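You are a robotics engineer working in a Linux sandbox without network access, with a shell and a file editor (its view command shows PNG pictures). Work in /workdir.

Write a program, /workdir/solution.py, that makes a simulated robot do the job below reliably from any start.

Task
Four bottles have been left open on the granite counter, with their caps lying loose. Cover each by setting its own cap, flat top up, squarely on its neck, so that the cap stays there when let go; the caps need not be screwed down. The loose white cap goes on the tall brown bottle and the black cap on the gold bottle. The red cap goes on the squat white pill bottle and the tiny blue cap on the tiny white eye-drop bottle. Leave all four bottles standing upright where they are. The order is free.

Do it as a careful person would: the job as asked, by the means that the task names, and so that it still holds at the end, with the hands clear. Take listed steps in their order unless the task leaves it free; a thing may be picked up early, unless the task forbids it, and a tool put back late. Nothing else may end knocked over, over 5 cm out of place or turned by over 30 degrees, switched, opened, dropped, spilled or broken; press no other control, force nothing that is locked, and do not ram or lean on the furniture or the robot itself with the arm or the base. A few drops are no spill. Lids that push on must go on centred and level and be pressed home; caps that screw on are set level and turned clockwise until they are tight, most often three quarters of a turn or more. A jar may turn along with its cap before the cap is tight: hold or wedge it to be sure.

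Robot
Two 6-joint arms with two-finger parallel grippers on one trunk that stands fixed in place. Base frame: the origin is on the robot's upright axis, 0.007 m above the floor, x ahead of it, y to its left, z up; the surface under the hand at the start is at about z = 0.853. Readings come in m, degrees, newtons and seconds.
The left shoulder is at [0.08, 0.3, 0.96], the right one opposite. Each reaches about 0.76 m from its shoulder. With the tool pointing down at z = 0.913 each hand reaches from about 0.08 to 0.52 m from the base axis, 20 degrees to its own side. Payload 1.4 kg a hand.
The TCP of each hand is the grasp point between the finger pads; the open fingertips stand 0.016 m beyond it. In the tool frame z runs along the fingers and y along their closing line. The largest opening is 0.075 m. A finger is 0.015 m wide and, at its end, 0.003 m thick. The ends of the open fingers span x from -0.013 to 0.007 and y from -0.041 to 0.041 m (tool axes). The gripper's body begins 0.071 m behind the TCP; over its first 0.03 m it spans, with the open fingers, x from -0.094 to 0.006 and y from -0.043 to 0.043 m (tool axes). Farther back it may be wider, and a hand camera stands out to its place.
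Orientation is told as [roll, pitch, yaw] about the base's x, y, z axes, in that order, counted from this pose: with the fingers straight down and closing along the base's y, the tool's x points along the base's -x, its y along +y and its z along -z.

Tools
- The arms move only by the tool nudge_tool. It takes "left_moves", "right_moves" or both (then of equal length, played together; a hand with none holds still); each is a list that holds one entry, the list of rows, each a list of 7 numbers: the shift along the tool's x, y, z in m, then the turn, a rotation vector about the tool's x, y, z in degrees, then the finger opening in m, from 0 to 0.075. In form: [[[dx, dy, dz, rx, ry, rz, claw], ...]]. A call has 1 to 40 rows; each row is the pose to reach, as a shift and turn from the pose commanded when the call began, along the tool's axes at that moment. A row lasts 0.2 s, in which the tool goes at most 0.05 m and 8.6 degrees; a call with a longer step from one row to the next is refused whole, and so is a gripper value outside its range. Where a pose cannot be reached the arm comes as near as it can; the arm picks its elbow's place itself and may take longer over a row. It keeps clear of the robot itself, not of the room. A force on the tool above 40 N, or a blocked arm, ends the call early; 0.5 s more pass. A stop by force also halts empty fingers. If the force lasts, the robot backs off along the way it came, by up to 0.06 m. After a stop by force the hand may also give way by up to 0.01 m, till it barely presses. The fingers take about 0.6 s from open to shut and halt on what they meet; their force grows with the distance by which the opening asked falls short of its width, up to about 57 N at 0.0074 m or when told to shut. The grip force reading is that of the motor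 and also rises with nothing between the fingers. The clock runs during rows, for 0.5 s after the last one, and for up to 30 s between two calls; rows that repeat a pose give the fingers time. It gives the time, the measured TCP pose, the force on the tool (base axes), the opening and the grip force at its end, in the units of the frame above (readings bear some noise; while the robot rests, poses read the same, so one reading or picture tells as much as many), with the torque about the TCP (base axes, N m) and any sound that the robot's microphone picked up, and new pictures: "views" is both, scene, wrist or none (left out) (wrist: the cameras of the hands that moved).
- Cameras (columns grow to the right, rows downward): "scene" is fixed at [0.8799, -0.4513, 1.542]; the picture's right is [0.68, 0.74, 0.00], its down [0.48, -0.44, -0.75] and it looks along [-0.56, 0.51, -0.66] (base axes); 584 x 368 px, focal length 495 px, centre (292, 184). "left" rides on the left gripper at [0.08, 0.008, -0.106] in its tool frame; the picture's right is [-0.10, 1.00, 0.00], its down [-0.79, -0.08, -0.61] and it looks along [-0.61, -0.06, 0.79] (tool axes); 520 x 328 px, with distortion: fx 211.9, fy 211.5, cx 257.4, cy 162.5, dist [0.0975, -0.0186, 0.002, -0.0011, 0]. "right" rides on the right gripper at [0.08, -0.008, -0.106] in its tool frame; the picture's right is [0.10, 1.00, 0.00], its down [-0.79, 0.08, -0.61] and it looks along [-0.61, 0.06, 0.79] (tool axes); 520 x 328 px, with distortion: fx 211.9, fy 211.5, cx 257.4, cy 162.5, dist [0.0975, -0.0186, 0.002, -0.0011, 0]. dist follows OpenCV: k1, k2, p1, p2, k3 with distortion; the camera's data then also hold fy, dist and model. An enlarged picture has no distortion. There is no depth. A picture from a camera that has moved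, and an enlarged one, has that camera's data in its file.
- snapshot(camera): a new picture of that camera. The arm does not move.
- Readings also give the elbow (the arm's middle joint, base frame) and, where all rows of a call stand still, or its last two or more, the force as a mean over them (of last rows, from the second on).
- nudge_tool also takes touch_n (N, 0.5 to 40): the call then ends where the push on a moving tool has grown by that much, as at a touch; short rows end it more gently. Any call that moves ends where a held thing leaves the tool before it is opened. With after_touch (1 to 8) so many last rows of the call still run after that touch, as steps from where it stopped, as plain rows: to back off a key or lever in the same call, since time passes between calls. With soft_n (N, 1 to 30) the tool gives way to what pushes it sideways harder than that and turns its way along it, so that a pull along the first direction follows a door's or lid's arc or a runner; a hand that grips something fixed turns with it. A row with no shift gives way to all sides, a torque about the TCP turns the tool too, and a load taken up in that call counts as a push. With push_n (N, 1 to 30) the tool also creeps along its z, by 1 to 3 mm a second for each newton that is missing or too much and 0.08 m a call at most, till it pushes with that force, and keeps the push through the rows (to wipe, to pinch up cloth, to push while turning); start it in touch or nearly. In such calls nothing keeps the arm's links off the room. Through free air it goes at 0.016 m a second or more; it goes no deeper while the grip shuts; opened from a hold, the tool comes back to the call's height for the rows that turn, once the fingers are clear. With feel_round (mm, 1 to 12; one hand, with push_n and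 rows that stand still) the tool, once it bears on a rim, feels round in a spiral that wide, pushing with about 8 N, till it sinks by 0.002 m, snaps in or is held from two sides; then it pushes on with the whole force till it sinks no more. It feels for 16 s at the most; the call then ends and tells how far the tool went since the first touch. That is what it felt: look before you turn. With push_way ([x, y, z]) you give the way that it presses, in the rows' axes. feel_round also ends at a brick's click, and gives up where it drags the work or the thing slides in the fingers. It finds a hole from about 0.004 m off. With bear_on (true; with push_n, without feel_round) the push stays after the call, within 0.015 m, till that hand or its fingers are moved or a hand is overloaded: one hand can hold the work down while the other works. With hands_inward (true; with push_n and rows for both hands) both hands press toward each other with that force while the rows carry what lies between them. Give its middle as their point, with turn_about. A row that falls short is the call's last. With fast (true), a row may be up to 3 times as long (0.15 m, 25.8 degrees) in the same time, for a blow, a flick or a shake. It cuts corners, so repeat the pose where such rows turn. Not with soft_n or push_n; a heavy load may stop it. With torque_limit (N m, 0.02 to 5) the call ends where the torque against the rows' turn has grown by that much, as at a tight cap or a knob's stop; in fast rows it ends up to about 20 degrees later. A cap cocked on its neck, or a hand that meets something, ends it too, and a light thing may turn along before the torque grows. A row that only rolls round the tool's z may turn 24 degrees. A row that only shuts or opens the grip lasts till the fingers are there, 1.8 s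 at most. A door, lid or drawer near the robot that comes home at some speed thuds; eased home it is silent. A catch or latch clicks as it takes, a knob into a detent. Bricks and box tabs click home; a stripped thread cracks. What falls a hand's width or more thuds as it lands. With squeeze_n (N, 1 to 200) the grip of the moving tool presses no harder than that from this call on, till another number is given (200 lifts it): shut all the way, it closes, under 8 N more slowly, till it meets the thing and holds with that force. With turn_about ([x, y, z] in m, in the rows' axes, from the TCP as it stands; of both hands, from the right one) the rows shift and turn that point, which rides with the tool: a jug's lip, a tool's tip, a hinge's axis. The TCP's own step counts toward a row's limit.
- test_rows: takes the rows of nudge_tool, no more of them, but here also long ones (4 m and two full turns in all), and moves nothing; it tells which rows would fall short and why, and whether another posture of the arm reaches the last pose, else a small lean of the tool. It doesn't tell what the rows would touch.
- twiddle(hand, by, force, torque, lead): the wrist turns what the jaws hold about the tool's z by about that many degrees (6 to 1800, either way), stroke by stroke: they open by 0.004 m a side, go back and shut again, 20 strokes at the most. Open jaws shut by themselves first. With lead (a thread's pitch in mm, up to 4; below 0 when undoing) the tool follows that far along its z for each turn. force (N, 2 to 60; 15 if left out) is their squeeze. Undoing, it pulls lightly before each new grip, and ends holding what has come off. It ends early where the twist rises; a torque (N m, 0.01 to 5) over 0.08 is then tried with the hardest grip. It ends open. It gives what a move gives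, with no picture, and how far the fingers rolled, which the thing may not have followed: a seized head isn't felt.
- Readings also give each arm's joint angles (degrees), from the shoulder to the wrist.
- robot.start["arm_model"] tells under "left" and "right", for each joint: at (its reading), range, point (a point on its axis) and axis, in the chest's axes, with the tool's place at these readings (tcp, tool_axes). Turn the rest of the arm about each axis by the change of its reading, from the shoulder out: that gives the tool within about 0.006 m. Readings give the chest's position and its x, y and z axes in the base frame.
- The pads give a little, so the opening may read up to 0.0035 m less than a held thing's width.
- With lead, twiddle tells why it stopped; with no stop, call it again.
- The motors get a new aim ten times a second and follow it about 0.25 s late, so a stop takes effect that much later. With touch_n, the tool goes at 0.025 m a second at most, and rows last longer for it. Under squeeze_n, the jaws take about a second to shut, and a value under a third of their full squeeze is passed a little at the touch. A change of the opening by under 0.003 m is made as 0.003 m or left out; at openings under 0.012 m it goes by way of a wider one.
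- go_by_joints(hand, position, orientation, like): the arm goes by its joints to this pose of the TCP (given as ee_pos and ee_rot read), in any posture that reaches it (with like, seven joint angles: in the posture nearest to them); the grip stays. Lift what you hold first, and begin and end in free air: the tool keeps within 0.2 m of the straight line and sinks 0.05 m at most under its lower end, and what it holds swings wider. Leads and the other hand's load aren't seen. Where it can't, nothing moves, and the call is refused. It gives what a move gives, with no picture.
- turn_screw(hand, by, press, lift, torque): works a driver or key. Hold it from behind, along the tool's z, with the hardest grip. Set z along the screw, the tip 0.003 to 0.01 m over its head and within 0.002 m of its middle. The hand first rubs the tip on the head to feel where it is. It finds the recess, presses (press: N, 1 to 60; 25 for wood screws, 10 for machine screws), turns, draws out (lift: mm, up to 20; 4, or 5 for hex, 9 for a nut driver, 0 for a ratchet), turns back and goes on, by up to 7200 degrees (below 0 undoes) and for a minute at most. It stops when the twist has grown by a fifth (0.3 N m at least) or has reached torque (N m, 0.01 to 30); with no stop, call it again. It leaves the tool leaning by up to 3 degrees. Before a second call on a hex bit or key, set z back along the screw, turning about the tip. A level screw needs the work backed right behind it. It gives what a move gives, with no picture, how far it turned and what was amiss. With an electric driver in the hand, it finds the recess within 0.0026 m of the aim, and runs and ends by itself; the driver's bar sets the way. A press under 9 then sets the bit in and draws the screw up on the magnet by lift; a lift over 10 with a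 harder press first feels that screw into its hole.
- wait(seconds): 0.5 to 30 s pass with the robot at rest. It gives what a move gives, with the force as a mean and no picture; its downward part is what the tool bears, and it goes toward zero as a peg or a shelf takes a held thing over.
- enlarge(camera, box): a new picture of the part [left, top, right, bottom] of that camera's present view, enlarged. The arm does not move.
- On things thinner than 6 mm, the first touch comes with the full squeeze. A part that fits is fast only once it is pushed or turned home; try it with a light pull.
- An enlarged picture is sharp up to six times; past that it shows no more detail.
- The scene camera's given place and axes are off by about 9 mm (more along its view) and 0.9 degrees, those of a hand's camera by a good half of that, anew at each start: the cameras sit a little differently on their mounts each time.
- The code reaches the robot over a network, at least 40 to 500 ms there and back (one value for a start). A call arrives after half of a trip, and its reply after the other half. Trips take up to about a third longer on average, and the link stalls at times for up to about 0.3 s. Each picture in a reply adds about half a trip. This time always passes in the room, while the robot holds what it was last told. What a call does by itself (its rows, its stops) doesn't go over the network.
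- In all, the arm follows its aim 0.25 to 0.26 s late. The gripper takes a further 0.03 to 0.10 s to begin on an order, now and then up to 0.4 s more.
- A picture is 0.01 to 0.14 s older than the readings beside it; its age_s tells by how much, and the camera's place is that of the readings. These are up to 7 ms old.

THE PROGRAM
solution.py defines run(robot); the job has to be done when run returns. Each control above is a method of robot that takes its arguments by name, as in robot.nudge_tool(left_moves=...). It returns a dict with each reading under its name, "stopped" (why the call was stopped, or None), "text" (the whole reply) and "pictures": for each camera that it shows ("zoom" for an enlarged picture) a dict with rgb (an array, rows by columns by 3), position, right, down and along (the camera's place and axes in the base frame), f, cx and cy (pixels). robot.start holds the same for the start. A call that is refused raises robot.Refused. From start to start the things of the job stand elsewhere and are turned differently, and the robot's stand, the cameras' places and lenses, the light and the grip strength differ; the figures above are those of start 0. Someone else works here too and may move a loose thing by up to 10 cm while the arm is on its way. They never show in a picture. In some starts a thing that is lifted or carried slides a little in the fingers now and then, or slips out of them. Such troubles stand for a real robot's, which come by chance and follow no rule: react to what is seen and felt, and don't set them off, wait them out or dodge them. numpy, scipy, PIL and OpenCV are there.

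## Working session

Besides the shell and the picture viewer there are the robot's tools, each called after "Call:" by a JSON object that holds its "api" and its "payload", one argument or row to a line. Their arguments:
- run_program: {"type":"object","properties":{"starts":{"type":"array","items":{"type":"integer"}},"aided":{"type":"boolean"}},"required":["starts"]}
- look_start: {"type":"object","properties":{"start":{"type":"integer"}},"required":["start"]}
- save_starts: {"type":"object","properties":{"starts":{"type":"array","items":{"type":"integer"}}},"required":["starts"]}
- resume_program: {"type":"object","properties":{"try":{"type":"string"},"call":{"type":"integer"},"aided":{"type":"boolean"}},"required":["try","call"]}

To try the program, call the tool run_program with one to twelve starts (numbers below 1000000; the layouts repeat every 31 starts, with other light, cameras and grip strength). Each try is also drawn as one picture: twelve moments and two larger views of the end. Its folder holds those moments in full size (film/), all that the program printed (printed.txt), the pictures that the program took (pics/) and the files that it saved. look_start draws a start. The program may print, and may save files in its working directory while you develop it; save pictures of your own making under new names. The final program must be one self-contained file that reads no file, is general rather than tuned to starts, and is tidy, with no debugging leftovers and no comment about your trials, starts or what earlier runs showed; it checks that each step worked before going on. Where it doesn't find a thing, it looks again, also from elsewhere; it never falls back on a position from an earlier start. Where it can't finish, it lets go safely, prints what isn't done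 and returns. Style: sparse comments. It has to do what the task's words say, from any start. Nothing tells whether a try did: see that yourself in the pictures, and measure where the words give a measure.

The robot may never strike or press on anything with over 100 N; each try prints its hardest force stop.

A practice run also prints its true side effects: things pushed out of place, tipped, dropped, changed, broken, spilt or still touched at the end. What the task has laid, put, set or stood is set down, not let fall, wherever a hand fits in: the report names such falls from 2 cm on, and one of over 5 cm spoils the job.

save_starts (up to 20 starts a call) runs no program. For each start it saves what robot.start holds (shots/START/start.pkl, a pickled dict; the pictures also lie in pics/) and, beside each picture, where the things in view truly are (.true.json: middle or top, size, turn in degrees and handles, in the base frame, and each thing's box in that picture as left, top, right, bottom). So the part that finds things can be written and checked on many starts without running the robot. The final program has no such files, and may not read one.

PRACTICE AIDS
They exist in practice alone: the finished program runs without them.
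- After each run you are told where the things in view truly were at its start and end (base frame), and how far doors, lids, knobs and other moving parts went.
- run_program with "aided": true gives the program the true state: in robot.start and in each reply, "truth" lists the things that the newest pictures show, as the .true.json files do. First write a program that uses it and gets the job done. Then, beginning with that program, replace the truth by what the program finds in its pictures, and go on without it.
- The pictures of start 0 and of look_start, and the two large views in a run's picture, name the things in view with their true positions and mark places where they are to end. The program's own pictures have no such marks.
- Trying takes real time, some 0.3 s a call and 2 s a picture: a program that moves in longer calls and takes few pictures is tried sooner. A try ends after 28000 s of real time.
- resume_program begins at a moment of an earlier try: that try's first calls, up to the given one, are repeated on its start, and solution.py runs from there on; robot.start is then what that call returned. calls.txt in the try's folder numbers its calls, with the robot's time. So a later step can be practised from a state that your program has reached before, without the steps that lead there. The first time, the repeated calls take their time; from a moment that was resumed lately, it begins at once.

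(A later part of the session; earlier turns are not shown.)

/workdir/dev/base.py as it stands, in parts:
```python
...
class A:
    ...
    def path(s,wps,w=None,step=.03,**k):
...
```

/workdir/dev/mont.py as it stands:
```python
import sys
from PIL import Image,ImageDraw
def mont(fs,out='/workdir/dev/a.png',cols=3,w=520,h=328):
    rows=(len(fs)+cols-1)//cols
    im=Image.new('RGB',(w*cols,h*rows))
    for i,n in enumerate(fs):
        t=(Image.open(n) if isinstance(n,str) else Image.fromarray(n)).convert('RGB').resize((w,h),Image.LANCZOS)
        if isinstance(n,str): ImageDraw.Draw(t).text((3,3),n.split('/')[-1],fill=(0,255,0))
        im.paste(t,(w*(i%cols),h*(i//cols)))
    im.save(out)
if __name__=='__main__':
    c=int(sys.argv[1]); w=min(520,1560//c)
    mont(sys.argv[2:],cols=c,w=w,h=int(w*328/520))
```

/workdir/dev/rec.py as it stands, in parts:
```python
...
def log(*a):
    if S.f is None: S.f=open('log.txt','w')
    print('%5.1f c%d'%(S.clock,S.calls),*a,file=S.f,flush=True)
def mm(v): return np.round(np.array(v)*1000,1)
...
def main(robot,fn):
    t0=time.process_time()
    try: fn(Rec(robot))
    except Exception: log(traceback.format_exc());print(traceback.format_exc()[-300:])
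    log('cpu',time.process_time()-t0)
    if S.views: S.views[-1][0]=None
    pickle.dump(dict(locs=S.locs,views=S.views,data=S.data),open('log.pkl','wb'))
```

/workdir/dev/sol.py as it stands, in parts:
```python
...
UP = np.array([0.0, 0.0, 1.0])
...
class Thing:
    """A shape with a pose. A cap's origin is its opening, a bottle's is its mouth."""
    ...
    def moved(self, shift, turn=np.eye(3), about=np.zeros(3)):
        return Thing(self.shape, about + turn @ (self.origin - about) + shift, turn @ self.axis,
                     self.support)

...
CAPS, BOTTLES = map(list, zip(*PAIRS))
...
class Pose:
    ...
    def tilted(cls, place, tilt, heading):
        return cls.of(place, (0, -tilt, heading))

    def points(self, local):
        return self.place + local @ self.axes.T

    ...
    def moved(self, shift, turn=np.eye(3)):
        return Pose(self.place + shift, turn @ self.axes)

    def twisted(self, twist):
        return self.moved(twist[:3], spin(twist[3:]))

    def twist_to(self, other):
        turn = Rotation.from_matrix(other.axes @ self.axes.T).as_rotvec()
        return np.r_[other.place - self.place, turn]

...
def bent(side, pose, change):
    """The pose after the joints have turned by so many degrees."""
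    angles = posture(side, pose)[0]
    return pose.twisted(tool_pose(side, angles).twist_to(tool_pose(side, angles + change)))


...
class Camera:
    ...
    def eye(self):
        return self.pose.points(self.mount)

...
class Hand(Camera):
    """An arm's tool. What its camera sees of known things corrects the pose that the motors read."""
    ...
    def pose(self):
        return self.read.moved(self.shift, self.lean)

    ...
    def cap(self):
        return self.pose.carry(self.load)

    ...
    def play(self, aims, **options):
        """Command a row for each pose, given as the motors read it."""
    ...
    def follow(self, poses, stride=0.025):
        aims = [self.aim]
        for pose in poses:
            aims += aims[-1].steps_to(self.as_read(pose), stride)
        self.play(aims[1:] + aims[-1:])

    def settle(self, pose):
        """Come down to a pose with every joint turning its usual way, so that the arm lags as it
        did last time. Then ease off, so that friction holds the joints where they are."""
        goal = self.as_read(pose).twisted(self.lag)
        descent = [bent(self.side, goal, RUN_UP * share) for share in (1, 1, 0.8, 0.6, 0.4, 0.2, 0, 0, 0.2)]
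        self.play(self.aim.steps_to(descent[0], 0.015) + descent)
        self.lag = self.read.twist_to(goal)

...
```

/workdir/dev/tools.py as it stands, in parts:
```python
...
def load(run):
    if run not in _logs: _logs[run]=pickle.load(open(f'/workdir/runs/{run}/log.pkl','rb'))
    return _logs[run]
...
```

```bash
cd /workdir/dev && cat src/50_hand.py src/60_world.py
```

```text
# ---------------------------------------------------------------- cameras and hands

class Trouble(Exception):
    """A step did not work out; the job goes on from a fresh look."""


class Camera:
    pose = Pose(np.zeros(3), np.eye(3))

    def __init__(self, robot, name):
        self.robot, self.name = robot, name
        picture = robot.start["pictures"][name]
        self.lens = View.of(picture)
        self.bulge = picture.get("dist", (0, 0))[:2]
        self.mount = self.pose.inverse().points(self.lens.eye)
        self.mount_axes = self.lens.axes @ self.pose.axes

    def placed(self, view, pose=None):
        pose = pose or self.pose
        view.eye, view.axes = pose.points(self.mount), self.mount_axes @ pose.axes.T
        return view

    @property
    def eye(self):
        return self.pose.points(self.mount)

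    def pixel_of(self, point):
        lens = self.placed(self.lens)
        offset = lens.project(point) - lens.centre
        square = min(offset @ offset / lens.f ** 2, 2.0)
        return lens.centre + offset * (1 + self.bulge[0] * square + self.bulge[1] * square ** 2)

    def covers(self, point):
        return self.lens.shows(self.pixel_of(point), 8)

    def shoot(self, pixel, zoom):
        size = self.lens.size / zoom
        corner = np.clip(pixel - size / 2, 0, self.lens.size - size)
        reply = self.robot.enlarge(camera=self.name, box=np.r_[corner, corner + size].round(2).tolist())
        return self.placed(View.of(reply["pictures"]["zoom"]))

    def close_up(self, point, radius):
        lens = self.placed(self.lens)
        zoom = lens.size[1] / 2 * lens.depth(point) / (radius * lens.f)
        return self.shoot(self.pixel_of(point), np.clip(zoom, 1, 6))

    def doubt_at(self, point):
        return 0.0

    def register(self, seen, known, error):
        return degrees_between(seen.middle - self.eye, known.middle - self.eye) < 0.5

    def blinds(self):
        return []


class Hand(Camera):
    """An arm's tool. What its camera sees of known things corrects the pose that the motors read."""

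    def __init__(self, robot, name, side):
        self.name, self.side = name, side
        self.shift, self.lean = np.zeros(3), np.eye(3)
        self.doubt = np.diag([20 * MM, 20 * MM, 10 * MM, *np.radians([4, 4, 4])]) ** 2
        self.note(robot.start)
        self.aim, self.opening = self.read, WIDE_OPEN
        self.load, self.lag = None, np.zeros(6)
        super().__init__(robot, name)

    def note(self, reply):
        self.read = Pose.of(reply[self.name + "_ee_pos"], reply[self.name + "_ee_rot"])
        self.width = reply[self.name + "_width"]

    @property
    def pose(self):
        return self.read.moved(self.shift, self.lean)

    def as_read(self, pose):
        return pose.moved(-self.shift, self.lean.T)

    def leeway(self, pose):
        return leeway(self.side, self.as_read(pose))

    def sway_at(self, point):
        return np.c_[np.eye(3), np.cross(point - self.pose.place, np.eye(3))]

    def doubt_at(self, point):
        sway = self.sway_at(point)
        return np.sqrt(np.linalg.eigvalsh(sway @ self.doubt @ sway.T)[-1])

    @property
    def cap(self):
        return self.pose.carry(self.load)

    def solids(self):
        return hand_solids(self.pose, self.width)

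    def blinds(self):
        return self.solids() + ([self.cap] if self.load else [])

    def register(self, seen, known, error):
        """Correct the hand's pose by a thing of known place; False if the two can't agree."""
        sight = seen.middle - self.eye
        sway = np.r_[self.sway_at(seen.middle), np.c_[np.zeros((3, 3)), np.cross(seen.axis, np.eye(3))]]
        miss = np.r_[known.middle - seen.middle, known.axis - seen.axis]
        noise = np.diag([error] * 3 + [np.radians(4 if seen.shape in CAPS else 1.5)] * 3) ** 2
        noise[:3, :3] += np.outer(sight, sight) * (0.02 / seen.support) ** 2
        weight = np.linalg.inv(sway @ self.doubt @ sway.T + noise)
        if miss @ weight @ miss > 30:
            return False
        gain = self.doubt @ sway.T @ weight
        change = gain @ miss
        self.shift, self.lean = self.shift + change[:3], spin(change[3:]) @ self.lean
        self.doubt -= gain @ sway @ self.doubt
        return True

    def calibrate(self):
        places = []
        for opening in (0.06, 0.045, 0.03, 0.052, 0.038):
            self.grip(opening)
            view = self.close_up(self.pose.points(np.array([0, 0, 0.012])), 0.032)
            place, score = find_camera(self.placed(view, Camera.pose), self.width)
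            if score > 0.5:
                places.append(place)
            if len(places) == 3:
                break
        if places:
            self.mount = np.median(places, axis=0)

    def play(self, aims, **options):
        """Command a row for each pose, given as the motors read it."""
        for first in range(0, len(aims), 40):
            batch, before = aims[first:first + 40], self.read
            twists = [self.aim.twist_to(aim).reshape(2, 3) @ self.aim.axes for aim in batch]
            rows = [np.r_[shift, np.degrees(turn), self.opening].tolist() for shift, turn in twists]
            reply = self.robot.nudge_tool(**{self.name + "_moves": [rows]}, **options)
            self.note(reply)
            way, turn = length(before.twist_to(self.read).reshape(2, 3))
            way += 0.2 * turn
            self.doubt += np.diag([0.7 * MM + 0.03 * way] * 3 + [0.003 + 0.15 * way] * 3) ** 2
            astray = reply["stopped"] or length(batch[-1].place - self.read.place) > 25 * MM
            self.aim = self.read if astray else batch[-1]
            if reply["stopped"]:
                raise Trouble(f"the {self.name} arm was stopped: {reply['stopped']}")

    def follow(self, poses, stride=0.025):
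        aims = [self.aim]
        for pose in poses:
            aims += aims[-1].steps_to(self.as_read(pose), stride)
        self.play(aims[1:] + aims[-1:])

    def settle(self, pose):
        """Come down to a pose with every joint turning its usual way, so that the arm lags as it
        did last time. Then ease off, so that friction holds the joints where they are."""
        goal = self.as_read(pose).twisted(self.lag)
        descent = [bent(self.side, goal, RUN_UP * share) for share in (1, 1, 0.8, 0.6, 0.4, 0.2, 0, 0, 0.2)]
        self.play(self.aim.steps_to(descent[0], 0.015) + descent)
        self.lag = self.read.twist_to(goal)

    def trim(self, goal):
        """Creep the held cap over a point by the wrist's joints, which move in the finest steps."""
        wrist, cap = np.eye(6)[3:5], self.load.origin
        effects = [self.lean @ (bent(self.side, self.read, one).points(cap) - self.read.points(cap))
                   for one in wrist]
        for _ in range(20):
            miss = (goal - self.cap.origin)[:2]
            if length(miss) < 0.3 * MM:
                break
            need = np.linalg.solve(np.transpose(effects)[:2], miss)
            step = np.sign(need) * np.clip(0.7 * abs(need), 0.12, 0.4) * (abs(need) > 0.05)
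            self.play([bent(self.side, self.aim, step @ wrist)])

    def dip(self, depth):
        """Lower the tool by the shoulder alone, while friction keeps the other joints still."""
        angle = np.degrees(depth / length((self.aim.place - arm_base(self.side))[:2]))
        self.play(self.aim.steps_to(bent(self.side, self.aim, angle * np.eye(6)[1]), 2.5 * MM))

    def grip(self, opening, **options):
        self.opening = opening
        self.play([self.aim] * 3, **options)


# ---------------------------------------------------------------- the counter

def resting_height(thing):
    shape, upright = thing.shape, abs(thing.axis[2]) > 0.7
    return COUNTER_Z + (shape.focus - shape.low if upright else shape.radius)


def resting(shape, middle, axis=UP):
    """The shape at rest on the counter, under or over the given point."""
    thing = Thing(shape, middle - shape.focus * axis, axis)
    return thing.moved((resting_height(thing) - middle[2]) * UP)


def along_sight(eye, point, height):
    return eye + (point - eye) * (height - eye[2]) / (point[2] - eye[2])


class Counter:
    """What stands where, as the scene camera sees it."""

    def __init__(self):
        self.things = {}
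        self.edge = np.zeros(3), np.array([1.0, 0, 0])

    def others(self, *shapes):
        return [thing for shape, thing in self.things.items() if shape not in shapes]

    def screens(self, eye, thing, radius=0.0):
        """The other things that may stand between the eye and this one."""
        line = np.linspace(thing.middle, eye, 60)
        return [other for other in self.others(thing.shape)
                if gap_to(other, line) < thing.shape.span + radius]

    def sight(self, camera, guess, radius):
        if not camera.covers(guess.middle):
            return None
        view = camera.close_up(guess.middle, 1.3 * guess.shape.span + radius)
        slack = max(radius, 0.04 * length(guess.middle - view.eye))
        screens = [*self.screens(view.eye, guess, radius), *camera.blinds()]
        return locate(view, guess, radius, 3, screens, slack, need=0.4)

    def enter(self, camera, seen):
        """Note a thing's place, weighing its apparent size against the counter's height."""
        sight = seen.middle - camera.eye
        drop = resting_height(seen) - seen.middle[2]
        middle = seen.middle + sight * drop * sight[2] / (sight[2] ** 2 + 0.12 ** 2)
        self.things[seen.shape] = resting(seen.shape, middle)

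    def candidates(self, view, shape):
        spacing = 0.13 * view.f
        height = resting(shape, np.zeros(3)).middle[2]
        grid = [(np.arange(n) + 0.5) * size / n for size in view.size for n in [np.ceil(size / spacing)]]
        for pixel in itertools.product(*grid):
            middle = along_sight(view.eye, view.point_at(np.array(pixel), 1), height)
            radius = 0.075 * view.depth(middle)
            if radius > 5 * MM and length(middle[:2] - np.clip(middle[:2], *WORK_AREA)) < radius:
                guess = resting(shape, middle)
                stretch = 0.05 * (unit(view.eye - middle)[2] < 0.65)
                yield search(view, variants(view, guess, stretch, 0), radius)[0]

    def scan(self, camera, shapes):
        """Look all over the counter for the shapes; give those that were not found."""
        views = [camera.shoot(camera.lens.size * corner, 1.7) for corner in np.ndindex(2, 2) if shapes]
        missing = []
        for shape in shapes:
            found = [thing for view in views for thing in self.candidates(view, shape)]
            taken, checked = self.others(shape), []
            for thing in sorted(found, key=lambda thing: -thing.support):
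                if thing.support < 0.12 or len(checked) == 5 or any(t and t.support > 0.75 for t in checked):
                    break
                beyond = camera.eye + 1.2 * (thing.middle - camera.eye)
                if not any(other.hides(beyond[None], camera.eye)[0] for other in taken):
                    taken.append(thing)
                    checked.append(self.sight(camera, thing, 10 * MM))
            best = max(filter(None, checked), key=lambda thing: thing.support, default=None)
            if best and best.support > 0.55:
                self.enter(camera, best)
            else:
                missing.append(shape)
        return missing

    def confirm(self, camera, shape, error=2 * MM):
        """Whether the camera sees a thing about where it was. The camera takes its bearings from it."""
        known = self.things[shape]
        seen = self.sight(camera, known, 10 * MM + 2.5 * camera.doubt_at(known.middle))
        return bool(seen) and camera.register(seen, known, error)

    def clearance(self, pose, opening, load=None, ignore=()):
        """How far a hand at this pose keeps from the things and the counter."""
        finger = FINGER + (0, opening / 2, 0)
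        parts = [PALM, finger, finger * (1, -1, 1)]
        if load:
            parts.append(load.rim())
        points = pose.points(np.concatenate(parts))
        palm = points[:len(PALM)]
        gap = past_corner((self.edge[0] - palm) @ self.edge[1], palm[:, 2] - COUNTER_Z).min() + 10 * MM
        for thing in self.others(*ignore):
            near = length(points[:, :2] - thing.origin[:2]) < thing.shape.radius + ROOMY
            near &= points[:, 2] < thing.origin[2] + CAP_HEIGHT + ROOMY
            if near.any():
                gap = min(gap, gap_to(thing, points[near]))
        return min(gap, ROOMY)
```

```bash
cd /workdir/dev && cat src/70_plan.py src/80_job.py; cat rec.py; cat ../solution.py
```

```text
# ---------------------------------------------------------------- planning

def parked(hand):
    return Pose.tilted((0.28, 0.34 * hand.side, 1.12), 30, -10 * hand.side).moved(hand.shift, hand.lean)


def bearing(hand, point):
    x, y, _ = point - arm_base(hand.side)
    return np.degrees(np.arctan2(y, x))


def jaw_room(cap):
    return 2 * cap.radius + 22 * MM


def grasp_pose(cap, tilt, heading):
    """The pads span the cap's wall, and the fingertips end just above what it rests on."""
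    axes = Pose.tilted(cap.origin, tilt, heading).axes
    place = cap.origin - axes @ PAD_POINT
    place[2] = cap.origin[2] + 3 * MM - axes[2] @ TIP_CORNER
    return Pose(place, axes)


def hover_pose(load, bottle, gap, axes):
    """The tool pose, turned least from these axes, that holds a cap level over a bottle."""
    axes = turn_onto(axes @ load.axis, bottle.axis) @ axes
    return Pose(bottle.origin + gap * bottle.axis - axes @ load.origin, axes)


def strain(leeway_left, gap):
    """How unwelcome a pose is, by its distance from joint limits and from things."""
    cost = 10 * ramp(leeway_left, 9, 0) ** 2 + 25 * ramp(gap, ROOMY, 0) ** 3
    return cost + HOPELESS * (leeway_left < 1 or gap < 4 * MM)


def best_heading(counter, hand, target, pose_at, opening, load=None):
    options = []
    for swing in range(-70, 71, 7):
        pose = pose_at(bearing(hand, target.origin) + swing)
        room = min(hand.leeway(pose.moved(rise * UP)) for rise in (0, 10 * MM))
        gap = counter.clearance(pose, opening, load, [target.shape]) if room > 1 else 0
        options.append((strain(room, gap) + (swing / 40) ** 2, pose))
    return min(options, key=lambda option: option[0])


def plan_pick(counter, hand, cap, tilt):
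    return best_heading(counter, hand, cap, lambda heading: grasp_pose(cap, tilt, heading),
                        jaw_room(cap.shape))


def plan_place(counter, hand, load, bottle):
    tilt = degrees_between(load.axis, -UP)

    def pose_at(heading):
        return hover_pose(load, bottle, 0, Pose.tilted(bottle.origin, tilt, heading).axes)

    return best_heading(counter, hand, bottle, pose_at, jaw_room(load.shape), load)


def plan_transfer(counter, hands, cap, bottle):
    """The easiest way from cap to bottle: its cost, the hand and the tool's tilt."""
    options = []
    for hand, tilt in itertools.product(hands, range(26, 67, 4)):
        load = grasp_pose(cap, tilt, 0).inverse().carry(cap)
        cost = plan_place(counter, hand, load, bottle)[0] + ((tilt - 28) / 14) ** 2
        if cost < HOPELESS:
            cost += plan_pick(counter, hand, cap, tilt)[0]
        options.append((cost, hand, tilt))
    return min(options, key=lambda option: option[0])


def within_reach(hand, pose):
    """The pose, tilted outward as far as the arm needs to get there."""
    hinge = spin(np.radians(bearing(hand, pose.place)) * UP)[:, 1]
    options = [pose.moved(0, spin(-np.radians(more) * hinge)) for more in range(0, 46, 3)]
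    return max(options, key=lambda option: min(hand.leeway(option), 3))


def plan_route(counter, hand, goal):
    """Waypoints to the goal: up, across and down, no higher than it takes to keep clear."""
    start, options = hand.pose, []

    def gap(pose):
        return counter.clearance(pose, hand.width, hand.load)

    enough = min(35 * MM, gap(start) - 2 * MM, gap(goal) - 2 * MM)
    lowest = min(start.place[2], goal.place[2])
    for height in np.arange(lowest, max(lowest, SAFE_Z) + 0.03, 0.025):
        raised = [within_reach(hand, end.moved((height - end.place[2]) * UP)) if height > end.place[2]
                  else end for end in (start, goal)]
        legs = [start, *raised, goal]
        worst = min(gap(pose) for a, b in zip(legs, legs[1:]) for pose in a.steps_to(b, 0.015))
        options.append((worst, legs[1:]))
        if worst >= enough:
            break
    return max(options, key=lambda option: option[0])[1]


def plan_witness(counter, witness, hand, bottle):
    """A pose from which the free hand's camera sees the bottle from the working hand's side."""
    ahead = unit((bottle.origin - hand.eye) * (1, 1, 0))
    arm = np.linspace(arm_base(hand.side), bottle.origin, 20)
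    arm = np.r_[arm, hand.pose.points(PALM)][:, :2]
    options = []
    for angle, away, tilt in itertools.product(range(30, 111, 8), (0.2, 0.26, 0.34), (35, 50)):
        way = spin(-np.radians(angle) * witness.side * UP) @ ahead
        place = np.append((bottle.origin - away * way)[:2], SAFE_Z)
        pose = Pose.tilted(place, tilt, np.degrees(np.arctan2(way[1], way[0])))
        eye = pose.points(witness.mount)
        inward = max((point - counter.edge[0]) @ counter.edge[1] for point in (eye, place))
        apart = min(length(arm - point[:2]).min() for point in (eye, place))
        if witness.leeway(pose) > 3 and inward < 0.17 and apart > 0.15:
            screened = any(thing.hides(bottle.middle[None], eye)[0] for thing in counter.others(bottle.shape))
            cost = ((angle - 85) / 30) ** 2 + 8 * away + len(counter.screens(eye, bottle)) + 5 * screened
            options.append((cost, pose))
    return min(options, key=lambda option: option[0], default=(0, parked(witness)))[1]


# ---------------------------------------------------------------- the job

class Job:
    def __init__(self, robot):
        self.scene = Camera(robot, "scene")
        self.hands = [Hand(robot, "left", 1), Hand(robot, "right", -1)]
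        self.counter = Counter()

    def other(self, hand):
        return self.hands[hand is self.hands[0]]

    def travel(self, hand, goal):
        hand.follow(plan_route(self.counter, hand, within_reach(hand, goal)))

    def park(self):
        for hand in self.hands:
            if length(hand.pose.place - parked(hand).place) > 0.02:
                self.travel(hand, parked(hand))

    def prepare(self):
        counter = self.counter
        for hand in self.hands:
            hand.follow([hand.pose.moved((-0.02, 0, 0.11)), parked(hand)])
            hand.calibrate()
        missing = counter.scan(self.scene, BOTTLES + CAPS)
        counter.edge = find_counter_edge(self.scene.shoot(0, 1), counter.others())
        for hand in self.hands:
            self.take_bearings(hand, hand.pose.place, 4)
            missing = counter.scan(hand, missing)

    def take_bearings(self, hand, point, count):
        """Fix the hand's pose by the things nearest to a point; give those that it saw."""
        seen = []
        for thing in sorted(self.counter.others(), key=lambda thing: length((thing.origin - point)[:2]))[:count + 1]:
            error = 1.5 * MM + 0.02 * length((thing.origin - point)[:2])
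            if len(seen) < count and self.counter.confirm(hand, thing.shape, error):
                seen.append(thing.shape)
        return seen

    def pick(self, hand, shape, tilt):
        counter = self.counter
        cap = counter.things[shape]
        grasp = plan_pick(counter, hand, cap, tilt)[1]
        back = -unit(grasp.axes[:, 2] * (1, 1, 0))
        hand.grip(jaw_room(shape))
        self.travel(hand, grasp.moved(0.18 * UP + 0.11 * back))
        self.take_bearings(hand, cap.origin, 4)
        for rise, stand_off in ((0.08, 0.02), (0.03, 0)):
            self.travel(hand, grasp.moved(rise * UP + stand_off * back))
            if not counter.confirm(hand, shape, 0.5 * MM):
                raise Trouble(f"the {shape.name} is not where it was")
        hand.settle(grasp.moved(18 * MM * UP))
        if not counter.confirm(hand, shape, 0.5 * MM):
            raise Trouble(f"the {shape.name} is not where it was")
        hand.settle(grasp.moved(2 * MM * UP))
        counter.confirm(hand, shape, 0.5 * MM)
        hand.settle(grasp)
        hand.grip(0, squeeze_n=SQUEEZE)
        load = hand.pose.inverse().carry(counter.things.pop(shape))
        hand.load = Thing(shape, load.origin * (1, 0, 1), load.axis * (1, 0, 1))
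        hand.follow([grasp.moved(0.04 * UP)], 0.012)
        self.check_load(hand)

    def check_load(self, hand):
        cap = hand.cap
        view = hand.close_up(cap.middle, 1.3 * cap.shape.span + 8 * MM)
        seen = locate(view, cap, 8 * MM, 8, hand.solids())
        if seen:
            hand.load = hand.pose.inverse().carry(seen)

    def gauge(self, hand, bottle, cameras):
        """The held cap's pose over the bottle, from the pictures that show them both."""
        cap, sightings = hand.cap, []
        for camera in cameras:
            radius = 5 * MM + 2 * camera.doubt_at(bottle.origin)
            middle = (cap.middle + bottle.middle) / 2
            view = camera.close_up(middle, length(cap.middle - middle) + 1.2 * cap.shape.span + radius)
            screens = self.counter.screens(view.eye, bottle)
            slack = max(radius, 0.02 * view.depth(middle))
            neck = locate(view, bottle, radius, 2, [cap, *screens], slack)
            if not neck:
                continue
            turn = turn_onto(bottle.axis, neck.axis)
            guess, *fingers = (part.moved(neck.origin - bottle.origin, turn, bottle.origin)
                               for part in (cap, *hand.solids()))
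            seen = locate(view, guess, 5 * MM, 5, screens + fingers)
            if seen:
                sightings.append((seen.moved(bottle.origin - neck.origin, turn.T, neck.origin),
                                  turn.T @ (seen.origin - view.eye)))
                cap = fuse(sightings)
            camera.register(neck, bottle, 0.3 * MM)
        if sightings:
            hand.load = hand.pose.inverse().carry(cap)
            return cap

    def approach(self, hand, shape):
        counter, witness = self.counter, self.other(hand)
        bottle = counter.things[shape]
        pose = plan_place(counter, hand, hand.load, bottle)[1]
        self.travel(hand, pose.moved(0.04 * UP))
        if not counter.confirm(hand, shape, 0.5 * MM):
            raise Trouble(f"the {shape.name} is not where it was")
        witness.opening = WIDE_OPEN
        self.travel(witness, plan_witness(counter, witness, hand, bottle))
        self.take_bearings(witness, bottle.origin, 2)
        hand.settle(within_reach(hand, pose.moved(14 * MM * UP)))


"""dev-only: logs what sol does"""
import sys,time,pickle,traceback; sys.path.insert(0,'/workdir/dev')
import sol
from sol import *
np.set_printoptions(precision=1,suppress=True,linewidth=200)
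TN=['peroxide','fish oil','pain relief','eye drops']
NAME={}
for n,(c,b) in zip(TN,PAIRS): NAME[b]=n;NAME[c]=n+' cap'
class S: clock=0;T={};calls=0;locs=[];views=[];data=[];f=None;last=None
def log(*a):
    if S.f is None: S.f=open('log.txt','w')
    print('%5.1f c%d'%(S.clock,S.calls),*a,file=S.f,flush=True)
def mm(v): return np.round(np.array(v)*1000,1)
def lean(a): return np.round(np.degrees(a[:2]),1)
class Rec:
    def __init__(s,robot):
        s.rb=robot;s.start=robot.start;s.Refused=robot.Refused;s.upd(robot.start)
    def upd(s,r):
        S.clock=r.get('clock',S.clock)
        for t in r.get('truth',[]):
            if t['name'] not in NAME.values(): continue
            o=S.T.get(t['name']);S.T[t['name']]=t
            if o and 'cap' not in t['name'] and (length(np.array(o['centre'])-t['centre'])>.0015 or abs(o['tilt']-t['tilt'])>1): log('TRUTH moved',t['name'],mm(np.array(t['centre'])-o['centre']),t['tilt'])
    def __getattr__(s,n):
        def f(**k):
            S.calls+=1
            r=getattr(s.rb,n)(**k);s.upd(r)
            if n!='enlarge':
                S.last=r
                for l in r['text'].split('\n'):
                    if not l.startswith(('clock','left_','right_','chest')) and 'joints allow' not in l: log('TEXT',l[:200])
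            return r
        return f
_locate=sol.locate
def pack(t): return ('solid',t.corners) if isinstance(t,Solid) else t and (NAME[t.shape],t.origin,t.axis,t.support)
def locate2(view,guess,radius,sway,others=(),slack=None,need=.3):
    t=_locate(view,guess,radius,sway,others,slack,-1)
    if not S.views or S.views[-1][0] is not view:
        if S.views: S.views[-1][0]=None
        S.views.append([view,cv2.imencode('.png',view.rgb.astype(np.uint8))[1],view.eye,view.axes,view.f,view.centre,view.cam])
    S.locs.append(dict(view=len(S.views)-1,guess=pack(guess),radius=radius,sway=sway,others=[pack(o) for o in others],slack=slack,res=pack(t),truth=dict(S.T),caller=sys._getframe(1).f_code.co_name))
    log('  L%d'%(len(S.locs)-1),view.cam,guess.shape.name,'r%.0f d%.0f'%(radius*1000,view.depth(guess.origin)*1000),mm(t.origin-guess.origin),lean(t.axis),'s%.2f'%t.support,'' if t.support>need else 'MISS')
    return t if t.support>need else None
sol.locate=locate2
def wrap(obj,name,before=None,after=None):
    f=getattr(obj,name)
    def g(*a,**k):
        if before: before(*a,**k)
        r=f(*a,**k)
        if after: after(r,*a,**k)
        return r
    setattr(obj,name,g)
wrap(Camera,'shoot',after=lambda r,s,*a:setattr(r,'cam',s.name))
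def true_mid(sh):
    t=S.T.get(NAME[sh])
    if not t: return np.full(3,np.nan)
    return np.array(t['centre'])+(sh.focus-(sh.low+sh.high)/2)*UP
def rpy(P): return Rotation.from_matrix(P.axes*(-1,1,-1)).as_euler('xyz',degrees=True)
wrap(Counter,'enter',after=lambda r,s,c,t:log('ENTER',t.shape.name,mm(s.things[t.shape].origin),s.things[t.shape].axis,'err',mm(s.things[t.shape].middle-true_mid(t.shape))))
wrap(Hand,'register',after=lambda r,s,*a:log('     reg',r,mm(s.shift),Rotation.from_matrix(s.lean).as_rotvec(degrees=True)))
wrap(Hand,'calibrate',after=lambda r,s:log('mount',s.name,mm(s.mount)))
wrap(Hand,'follow',after=lambda r,s,p,*a,**k:log('follow',s.name,[int(x.place[2]*1000) for x in p[:-1]],mm(p[-1].place),rpy(p[-1]),'err',mm(s.pose.place-p[-1].place),'w%.1f'%(s.width*1000)))
wrap(Hand,'settle',after=lambda r,s,p,*a,**k:log('settle',s.name,mm(p.place),rpy(p),'lee %.1f'%s.leeway(p),'err',mm(s.pose.place-p.place),'jl',str(np.round(100*(posture(s.side,s.aim)[0]-posture(s.side,s.read)[0])).astype(int)),'w%.1f'%(s.width*1000)))
wrap(Hand,'dip',before=lambda s,d:setattr(S,'r0',s.read),after=lambda r,s,d:log('dip',mm(d),'moved',mm(s.read.place-S.r0.place),'dq',np.round(100*(posture(s.side,s.read)[0]-posture(s.side,S.r0)[0])).astype(int)))
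wrap(sol,'plan_transfer',after=lambda r,c,h,cap,b:log('PLAN',cap.shape.name,'%.1f'%r[0],r[1].name,r[2]))
wrap(Job,'check_load',before=lambda s,h:log('load before',mm(h.load.origin),lean(h.cap.axis)),after=lambda r,s,h:log('load after',mm(h.load.origin),lean(h.cap.axis)))
def true_rel(b):
    c,t=S.T.get(NAME[b.shape]+' cap'),S.T.get(NAME[b.shape])
    return (mm(np.array(c['centre'])-t['centre']-(.008-b.shape.low/2)*UP),c['tilt'],t['tilt']) if c and t else ()
wrap(sol,'fuse',before=lambda s:setattr(S,'sightings',list(s)))
wrap(Job,'gauge',after=lambda r,s,h,b,*a:log('GAUGE',*((mm(r.origin-b.origin),lean(r.axis),'|',*[mm(t.origin-b.origin) for t,_ in S.sightings]) if r else ['none']),'true',*true_rel(b)))
def main(robot,fn):
    t0=time.process_time()
    try: fn(Rec(robot))
    except Exception: log(traceback.format_exc());print(traceback.format_exc()[-300:])
    log('cpu',time.process_time()-t0)
    if S.views: S.views[-1][0]=None
    pickle.dump(dict(locs=S.locs,views=S.views,data=S.data),open('log.pkl','wb'))
import sys; sys.path.insert(0,'/workdir/dev')
from rec import *
def body(robot):
    for name,side,G in (('left',1,Pose.tilted((.57,.3,1.0),38,0)),('right',-1,Pose.tilted((.62,-.3,1.07),56,15))):
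        h=Hand(robot,name,side);h.load=Thing(CAPS[0],(.007,0,.018))
        h.follow([h.pose.moved((-.02,0,.11)),Pose.tilted((.36,.3*side,1.08),40,0),G.moved(.02*UP)])
        goal=G.points(h.load.origin)
        for i in range(12):
            h.settle(G);e0=mm(h.cap.origin-goal);c=S.calls
            h.trim(goal);e1=mm(h.cap.origin-goal);n=S.calls-c;p=h.cap.origin
            h.dip(.007);e2=mm(h.cap.origin-p);h.dip(.004);e3=mm(h.cap.origin-p);h.dip(.004)
            log('RES',e0,n,e1,'dip',e2,e3,mm(h.cap.origin-p))
def run(robot): main(robot,body)
```

```bash
cd /workdir && ls; ls runs 2>/dev/null | tail -5; cat dev/tools.py | head -60; d=$(ls -d */012* 2>/dev/null); echo $d
```

```text
dev
pics
runs
shots
solution.py
start0
010_start3
010_start8
010_start9
011_start0
012_start9
import sys,pickle,glob; sys.path.insert(0,'/workdir/dev')
from sol import *
import sol
from mont import mont
np.set_printoptions(precision=2,suppress=True,linewidth=200)
TN=['peroxide','fish oil','pain relief','eye drops']
SH={}
for n,(c,b) in zip(TN,PAIRS): SH[n]=b;SH[n+' cap']=c
def true_thing(T,n):
    t=T[n];p=np.array(t['centre']);s=SH[n]
    p[2]+= -.008 if 'cap' in n else -s.low/2
    return Thing(s,p)
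def draw(view,things,scale=2,crop=None,flip=False,text=None,edges=False):
    im=cv2.resize(np.clip(view.rgb,0,255).astype(np.uint8),None,fx=scale,fy=scale,interpolation=cv2.INTER_CUBIC)
    for t in things:
        if t is None: continue
        P,_,pl,ex=t.outline(view.eye,5*view.depth(t.origin)/view.f,[o for o in things if o is not t and o is not None])
        for u,e in zip(view.project(P),ex):
            cv2.circle(im,tuple(int(v) for v in np.clip(np.round(((u+.5)*scale-.5)*16),-1e6,1e6)),16,(0,255,0) if e>.6 else (0,255,255),-1,cv2.LINE_AA,4)
    if crop:
        t=things[0];u=view.project(t.middle)*scale;r=crop*t.shape.span*view.f/view.depth(t.origin)*scale
        im=cv2.getRectSubPix(im,(int(2*r),int(2*r)),tuple(map(float,u)))
    if flip: im=np.ascontiguousarray(im[::-1,::-1])
    if text: cv2.putText(im,text,(4,int(im.shape[0]*.07)+4),0,im.shape[1]/800+.15,(255,0,255),1+im.shape[1]//400)
    return im
_logs={}
def load(run):
    if run not in _logs: _logs[run]=pickle.load(open(f'/workdir/runs/{run}/log.pkl','rb'))
    return _logs[run]
def unpack(p): return p and (Thing(SH[p[0]],*p[1:]) if p[0]!='solid' else Solid(p[1]))
def getloc(run,i):
    D=load(run);l=dict(D['locs'][i]);v=D['views'][l['view']]
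    l['view']=View(cv2.imdecode(v[1],1),*v[2:6]);l['cam']=v[6]
    l['guess'],l['res']=unpack(l['guess']),unpack(l['res']);l['others']=[unpack(o) for o in l['others']]
    return l
def drawloc(l,res=None,crop=1.7,text='',size=390):
    v=l['view'];t=res or l['res'];u=v.project(t.middle);r=crop*t.shape.span*v.f/v.depth(t.origin) if crop else 170
    if not crop: u=v.size/2
    k=size/(2*r);sg=1 if l['cam']=='scene' else -1
    M=np.c_[np.eye(2)*k*sg,size/2-k*sg*u]
    im=cv2.warpAffine((255*(v.rgb/255)**.7).astype(np.uint8),M,(size,size),flags=cv2.INTER_CUBIC)
    P,_,pl,ex=t.outline(v.eye,9/k*v.depth(t.origin)/v.f,l['others'])
    for q,e in zip(v.project(P)*k*sg+M[:,2],ex):
        cv2.circle(im,tuple(int(x) for x in np.clip(np.round(q*16),-1e6,1e6)),14,(0,255,0) if e>.6 else (0,255,255),-1,cv2.LINE_AA,4)
    cv2.putText(im,text+' %.2f'%t.support,(4,16),0,.5,(255,0,255),2)
    return im
def show(items,cols=4,crop=1.7):
    size=min(390,1560//cols)
    mont([drawloc(getloc(r,i),crop=crop,text=f'{r[9:]}:{i}',size=size) for r,i in items],cols=cols,w=size,h=size)
runs/012_start9
```

```bash
cd /workdir && ls runs/012_start9; sed -n 1,45p runs/012_start9/log.txt | cut -c1-170; echo ...; sed -n 64,90p runs/012_start9/log.txt | cut -c1-170; head -30 runs/012_start9/calls.txt | cut -c1-200
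```

```text
calls.txt
film
film.png
log.pkl
log.txt
pics
printed.txt
solution.py
  5.3 c1 follow left [996, 1080] [ 570.  300. 1020.] [  0. -38.   0.] err [-1.5  1.1  2.2] w75.0
  8.5 c2 settle left [ 570.  300. 1000.] [  0. -38.   0.] lee 20.3 err [-1.9  1.   6.8] jl [  6  27 -67  22 -13  -4] w75.0
 14.7 c7 dip 7.0 moved [ 1.7 -0.6 -0.4] dq [  2  12   5 -47 -25  -6]
 16.0 c8 dip 4.0 moved [ 0.4  0.1 -5.4] dq [  1  68 -10  13   0   1]
 17.5 c9 dip 4.0 moved [ 0.4 -0.1 -2.6] dq [-1 35 -6  2  1 -1]
 17.5 c9 RES [-1.7  1.   6.9] 4 [-0.3  0.1  9.1] dip [ 1.8 -0.7 -0.4] [ 2.  -0.6 -5.8] [ 2.3 -0.7 -8.5]
 20.8 c10 settle left [ 570.  300. 1000.] [  0. -38.   0.] lee 20.3 err [0.2 0.1 1.3] jl [  5  21 -30 -10 -12  -5] w75.0
 22.4 c11 dip 7.0 moved [ 0.8  1.  -2.6] dq [ 15  45 -22   7 -13   4]
 23.8 c12 dip 4.0 moved [ 0.7 -0.1 -3.2] dq [-1 42 -3 -8  1 -1]
 25.0 c13 dip 4.0 moved [ 0.2 -0.4 -1.2] dq [-5 13  4 -6  3 -4]
 25.0 c13 RES [0.2 0.1 1.3] 0 [0.2 0.1 1.3] dip [ 0.7  1.  -2.6] [ 1.3  0.9 -5.9] [ 1.5  0.5 -7.1]
 28.6 c14 settle left [ 570.  300. 1000.] [  0. -38.   0.] lee 20.3 err [ 1.1  1.3 -1.2] jl [-24  -4 -19   5  33 -12] w75.0
 41.5 c25 dip 7.0 moved [-0.8  0.3 -3.8] dq [ 4 22 32 -3 -2  3]
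 42.8 c26 dip 4.0 moved [ 0.4  0.1 -2.3] dq [  1  16  24 -30  -1   1]
 44.2 c27 dip 4.0 moved [ 1.   0.5 -3.2] dq [  5  50 -16  -4   3  -4]
 44.2 c27 RES [ 1.1  1.2 -1.2] 10 [ 0.  -0.  -0.7] dip [-1.   0.3 -3.8] [-0.6  0.4 -6.2] [ 0.3  0.9 -9.4]
 47.8 c28 settle left [ 570.  300. 1000.] [  0. -38.   0.] lee 20.3 err [-1.3 -0.7  1.7] jl [-13  36 -44   1  20   4] w75.0
 60.8 c39 dip 7.0 moved [ 1.  -0.2 -2.7] dq [ -3  40  -7 -13   2  -2]
 62.1 c40 dip 4.0 moved [ 1.2 -0.2 -2.7] dq [ -3  35   5 -30   2  -2]
 63.4 c41 dip 4.0 moved [ 0.4 -0.8 -6.4] dq [-16  79  -9  10  24  -5]
 63.4 c41 RES [-1.3 -0.7  1.7] 10 [-0.  -0.3  3.7] dip [ 0.9 -0.2 -2.7] [ 2.1 -0.4 -5.4] [  2.2  -1.1 -11.9]
 67.1 c42 settle left [ 570.  300. 1000.] [  0. -38.   0.] lee 20.3 err [ 0.4  0.3 -0.4] jl [-12  -4  19 -53  12 -12] w75.0
 74.8 c48 dip 7.0 moved [-0.5 -0.3 -0.9] dq [  2  16 -17  31 -15  -6]
 76.3 c49 dip 4.0 moved [-1.  -0.2 -7.5] dq [-1 61 36  4 -5  7]
 77.6 c50 dip 4.0 moved [ 0.6  0.2 -0.2] dq [  1   5   1 -16   5  -7]
 77.6 c50 RES [ 0.3  0.3 -0.4] 5 [-0.  -0.1 -1.6] dip [-0.6 -0.4 -0.9] [-1.9 -0.6 -8.5] [-1.3 -0.4 -8.7]
 81.2 c51 settle left [ 570.  300. 1000.] [  0. -38.   0.] lee 20.3 err [ 0.7  0.2 -0.8] jl [-21  11 -35  16  33 -26] w75.0
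105.7 c72 dip 7.0 moved [ 1.3 -0.2 -1. ] dq [ -1  11  16 -46  -6   7]
107.0 c73 dip 4.0 moved [ 0.3 -0.2 -1.5] dq [ -8  15   8 -12  21 -14]
108.4 c74 dip 4.0 moved [-0.2  0.5 -7.5] dq [ 10  82   3  15 -16   8]
108.4 c74 RES [ 0.8  0.2 -0.8] 20 [-0.9 -0.4 -0.8] dip [ 1.4 -0.2 -1. ] [ 1.6 -0.4 -2.5] [  1.1   0.1 -10.1]
112.0 c75 settle left [ 570.  300. 1000.] [  0. -38.   0.] lee 20.3 err [-0.6 -0.5  0.4] jl [ -5  35 -66  33  -5   9] w75.0
134.2 c94 dip 7.0 moved [ 0.2  0.  -4. ] dq [ -7  26  38 -34  24  -6]
135.6 c95 dip 4.0 moved [ 0.5  0.4 -3.7] dq [ 8 46 -2 -3 -9 -2]
136.9 c96 dip 4.0 moved [-0.2  1.2 -4.1] dq [10 38 14 -2  9  0]
136.9 c96 RES [-0.6 -0.4  0.4] 18 [ 0.2 -0.2  3. ] dip [ 0.1  0.1 -4. ] [ 0.5  0.4 -7.8] [  0.1   1.7 -11.9]
140.5 c97 settle left [ 570.  300. 1000.] [  0. -38.   0.] lee 20.3 err [ 0.3 -0.4 -1.2] jl [ -6   0 -27  -1  11   2] w75.0
144.2 c100 dip 7.0 moved [ 0.3  0.3 -0.1] dq [-4  8 -9  1 22 -3]
145.6 c101 dip 4.0 moved [ 0.3  0.6 -5.7] dq [ 8 67 -2  5 -5  6]
146.9 c102 dip 4.0 moved [ 1.  -0.5 -0.4] dq [ -6   5  11 -36   4  -5]
146.9 c102 RES [ 0.2 -0.4 -1.2] 2 [ 0.1 -0.2 -1.2] dip [ 0.3  0.4 -0.1] [ 0.4  1.  -5.9] [ 1.4  0.5 -6.2]
150.4 c103 settle left [ 570.  300. 1000.] [  0. -38.   0.] lee 20.3 err [-0.7 -0.1  1.1] jl [  2  35 -64  21  -7   0] w75.0
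161.0 c112 dip 7.0 moved [ 1.4 -0.4 -1.3] dq [ -5  12  20 -53   3  -4]
162.3 c113 dip 4.0 moved [-1.4 -0.4 -7.5] dq [-1 59 33 18 -9 -1]
163.7 c114 dip 4.0 moved [ 0.9  0.1 -2.5] dq [ -1  49 -30  11   5   7]
...
228.6 c156 dip 7.0 moved [ 2.1 -1.2 -2.5] dq [  1  33  11 -51 -40   2]
229.9 c157 dip 4.0 moved [ 0.7  0.3 -3.1] dq [  5  21  26 -27  -6   3]
231.4 c158 dip 4.0 moved [ 0.4  0.3 -1.5] dq [  2  24 -16  14   4  -4]
231.4 c158 RES [-1.7  2.   8.9] 4 [-0.2  0.1 10.3] dip [ 2.1 -1.3 -2.5] [ 2.8 -1.  -5.6] [ 3.1 -0.7 -7.2]
234.8 c159 settle right [ 620. -300. 1070.] [  0. -56.  15.] lee 16.7 err [ 0.3  0.  -1.6] jl [ -6   7 -44  29   4 -20] w75.0
238.6 c162 dip 7.0 moved [-0.4  0.  -1.4] dq [  1  32 -52  72   0 -14]
239.8 c163 dip 4.0 moved [ 1.  -0.2 -3.7] dq [ -1  39   5 -13  -1   2]
241.2 c164 dip 4.0 moved [ 0.2 -0.2 -1.7] dq [-2 17 -1  5 -1 -1]
241.2 c164 RES [ 0.3  0.  -1.6] 2 [ 0.2 -0.2 -1.8] dip [-0.5 -0.  -1.5] [ 0.4 -0.2 -5.3] [ 0.5 -0.4 -7. ]
244.7 c165 settle right [ 620. -300. 1070.] [  0. -56.  15.] lee 16.7 err [-0.8  0.  -1.9] jl [ -5  -3 -44  -4   1  -8] w75.0
249.8 c169 dip 7.0 moved [ 0.8 -0.6 -0.3] dq [ -6   0  21 -42   1   8]
251.2 c170 dip 4.0 moved [ 0.3  0.3 -5.5] dq [ 3 41 22  0  1  1]
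252.6 c171 dip 4.0 moved [ 1.3 -0.8 -6.6] dq [-10  88 -37  36  10  -5]
252.6 c171 RES [-0.9  0.  -2. ] 3 [0.1 0.  2.6] dip [ 0.9 -0.6 -0.3] [ 1.  -0.3 -5.9] [  2.   -1.1 -12.6]
256.2 c172 settle right [ 620. -300. 1070.] [  0. -56.  15.] lee 16.7 err [-0.1 -2.1  3.2] jl [ 16   3   7 -39   5 -19] w75.0
273.0 c186 dip 7.0 moved [-0.2  0.  -1.2] dq [-3 11 -4 16 10 -2]
274.3 c187 dip 4.0 moved [ 0.9  0.  -6.2] dq [  1  42  44 -35  -3   9]
275.7 c188 dip 4.0 moved [ 0.5  0.  -0.7] dq [  1  20 -20  11  -3  -2]
275.7 c188 RES [-0.  -2.1  3.2] 13 [-0.   0.2  4.1] dip [-0.3  0.  -1.2] [ 0.5  0.  -7.5] [ 1.   0.  -8.3]
279.4 c189 settle right [ 620. -300. 1070.] [  0. -56.  15.] lee 16.7 err [ 1.3  2.6 -0.4] jl [-21 -20  30 -31  45 -42] w75.0
285.8 c194 dip 7.0 moved [-1.3 -0.3 -3.1] dq [-4 10 14 39 -1  4]
287.1 c195 dip 4.0 moved [ 1.2 -0.2 -0.5] dq [ -4  22 -15 -15  11 -11]
288.4 c196 dip 4.0 moved [ 0.2 -0.1 -6.4] dq [  2  64 -11  40 -11   1]
288.4 c196 RES [ 1.3  2.6 -0.4] 4 [ 0.1 -0.  -1.9] dip [-1.5 -0.3 -3.2] [-0.2 -0.5 -3.7] [ -0.3  -0.6 -10.3]
292.0 c197 settle right [ 620. -300. 1070.] [  0. -56.  15.] lee 16.7 err [ 0.7 -1.6 -0.2] jl [ -1 -41  58 -41  24 -13] w75.0
302.6 c206 dip 7.0 moved [-1.1 -0.7 -1.4] dq [-8  4 -3 41  2 -5]
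304.0 c207 dip 4.0 moved [ 0.8 -0.4 -4.5] dq [-6 43 11 -9 11 -4]
1 5.3 s nudge_tool
2 8.5 s nudge_tool
3 9.7 s nudge_tool
4 10.8 s nudge_tool
5 11.9 s nudge_tool
6 13.1 s nudge_tool
7 14.7 s nudge_tool
8 16.0 s nudge_tool
9 17.5 s nudge_tool
10 20.8 s nudge_tool
11 22.4 s nudge_tool
12 23.8 s nudge_tool
13 25.0 s nudge_tool
14 28.6 s nudge_tool
15 29.8 s nudge_tool
16 30.8 s nudge_tool
17 31.9 s nudge_tool
18 33.1 s nudge_tool
19 34.3 s nudge_tool
20 35.5 s nudge_tool
21 36.6 s nudge_tool
22 37.7 s nudge_tool
23 38.9 s nudge_tool
24 40.0 s nudge_tool
25 41.5 s nudge_tool
26 42.8 s nudge_tool
27 44.2 s nudge_tool
28 47.8 s nudge_tool
29 49.0 s nudge_tool
30 50.1 s nudge_tool
```

```bash
cd /workdir && cat > solution.py <<'EOF'
import sys; sys.path.insert(0,'/workdir/dev')
from rec import *
def body(robot):
    for name,side,G in (('left',1,Pose.tilted((.57,.3,1.0),38,0)),):
        h=Hand(robot,name,side);h.load=Thing(CAPS[0],(.007,0,.018))
        h.follow([h.pose.moved((-.02,0,.11)),Pose.tilted((.36,.3*side,1.08),40,0),G.moved(.02*UP)])
        goal=G.points(h.load.origin)
        def sh(d): return bent(side,h.aim,np.degrees(d/.51)*np.eye(6)[1])
        def line(P,n):
            t=h.aim.twist_to(P);return [h.aim.twisted(t*(k+1)/n) for k in range(n)]
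        modes=dict(
          slowsh=lambda:h.play(line(sh(.008),40)),
          slowca=lambda:h.play(line(h.aim.moved(-.008*UP),40)),
          callsh=lambda:[h.play([sh(.001)]) for _ in range(8)],
          callsh2=lambda:[h.play(line(sh(.001),5)) for _ in range(8)],
          tinysh=lambda:[h.play([sh(.0004)]) for _ in range(20)],
          fastsh=lambda:h.play([sh(.008)]),
          fastca=lambda:h.play([h.aim.moved(-.008*UP)]),
          touch=lambda:h.play(line(h.aim.moved(-.008*UP),8),touch_n=30),
          hold=lambda:h.play([h.aim.moved(-.0001*UP)]*40))
        R={k:[] for k in modes}
        for i in range(8):
            for k,f in modes.items():
                h.settle(G);p=h.cap.origin;f();R[k].append(mm(h.cap.origin-p))
        for k,v in R.items(): print(k,np.mean(v,0),np.std(v,0));log(k,*v)
def run(robot): main(robot,body)
EOF
```

```text
(no output)
```

Call:
{"api": "run_program", "payload": {
  "starts": [9],
  "aided": true
}}

```text
start 9: the program ran to its end; ended at 883 s after 409 calls; force stops 0; side effects: none; picture: runs/013_start9/film.png
truly, at the start (base frame, m): eye drops cap middle [0.492, 0.26, 0.858], turned 3.0 degrees; eye drops middle [0.526, 0.159, 0.879], turned -148.0 degrees; pain relief cap middle [0.5, 0.1, 0.858], turned 3.0 degrees; pain relief middle [0.646, 0.111, 0.887], turned 135.0 degrees; fish oil cap middle [0.498, -0.06, 0.858], turned 3.0 degrees; fish oil middle [0.647, 0.028, 0.902], turned 52.0 degrees; peroxide cap middle [0.528, -0.239, 0.858], turned 3.0 degrees; peroxide middle [0.666, -0.091, 0.925], turned -21.0 degrees; toothbrush middle [0.723, 0.242, 0.86], turned 91.0 degrees; night guard middle [0.722, 0.383, 0.855], turned 23.0 degrees; third oak chest top drawer middle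 [0.72, -0.334, 0.742], slid to 0.0 (shut 0.0, open 0.42); first oak chest top drawer middle [0.678, 0.475, 0.742], slid to 0.0 (shut 0.0, open 0.42); gold ring middle [0.74, 0.113, 0.853], turned 3.0 degrees; electric toothbrush middle [0.728, 0.533, 0.953], turned -87.0 degrees; second oak cupboard drawer middle [0.698, 0.07, 0.727], slid to 0.0 (shut 0.0, open 0.42); yellow sponge middle [0.81, 0.292, 0.866]
truly, at the end (base frame, m): eye drops cap middle [0.492, 0.26, 0.858], turned 3.0 degrees; eye drops middle [0.526, 0.159, 0.879], turned -148.0 degrees; pain relief cap middle [0.5, 0.1, 0.858], turned 3.0 degrees; pain relief middle [0.646, 0.111, 0.887], turned 135.0 degrees; fish oil cap middle [0.498, -0.06, 0.858], turned 3.0 degrees; fish oil middle [0.647, 0.028, 0.902], turned 52.0 degrees; peroxide cap middle [0.528, -0.239, 0.858], turned 3.0 degrees; peroxide middle [0.666, -0.091, 0.925], turned -21.0 degrees; toothbrush middle [0.723, 0.242, 0.86], turned 91.0 degrees; night guard middle [0.722, 0.383, 0.855], turned 23.0 degrees; yellow sponge middle [0.81, 0.292, 0.866]; electric toothbrush middle [0.728, 0.533, 0.953], turned -87.0 degrees; gold ring middle [0.74, 0.113, 0.853], turned 3.0 degrees; soaking cup middle [0.802, 0.457, 0.888], turned 3.0 degrees; silver bangle middle [0.816, 0.177, 0.855], turned 3.0 degrees; first oak chest top drawer middle [0.678, 0.475, 0.742], slid to 0.0 (shut 0.0, open 0.42)
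truly, parts that move: third oak chest top drawer slides from 0 (shut) to 420 (open) mm: 0 at the start, 0 to 0 on the way, 0 at the end; first oak chest top drawer slides from 0 (shut) to 420 (open) mm: 0 at the start, 0 to 0 on the way, 0 at the end; second oak cupboard drawer slides from 0 (shut) to 420 (open) mm: 0 at the start, 0 to 0 on the way, 0 at the end
slowsh [-0.1  0.2 -2.9] [1.  0.5 0.9]
slowca [ 0.4  0.1 -6.2] [0.8 0.4 1.4]
callsh [ 0.8  0.2 -2.8] [0.4 0.6 1.4]
callsh2 [ 0.2  0.2 -2.4] [0.6 0.5 1.1]
tinysh [ 0.1  0.2 -2.2] [0.7 0.7 0.3]
fastsh [ 0.1 -0.1 -2.2] [0.4 0.2 0.6]
fastca [ 0.9 -0.1 -6.3] [1.1 0.3 2.1]
touch [ 0.8 -0.2 -5.3] [0.4 0.4 0.6]
hold [0.1 0.  0. ] [0.1 0.2 0.2]
```

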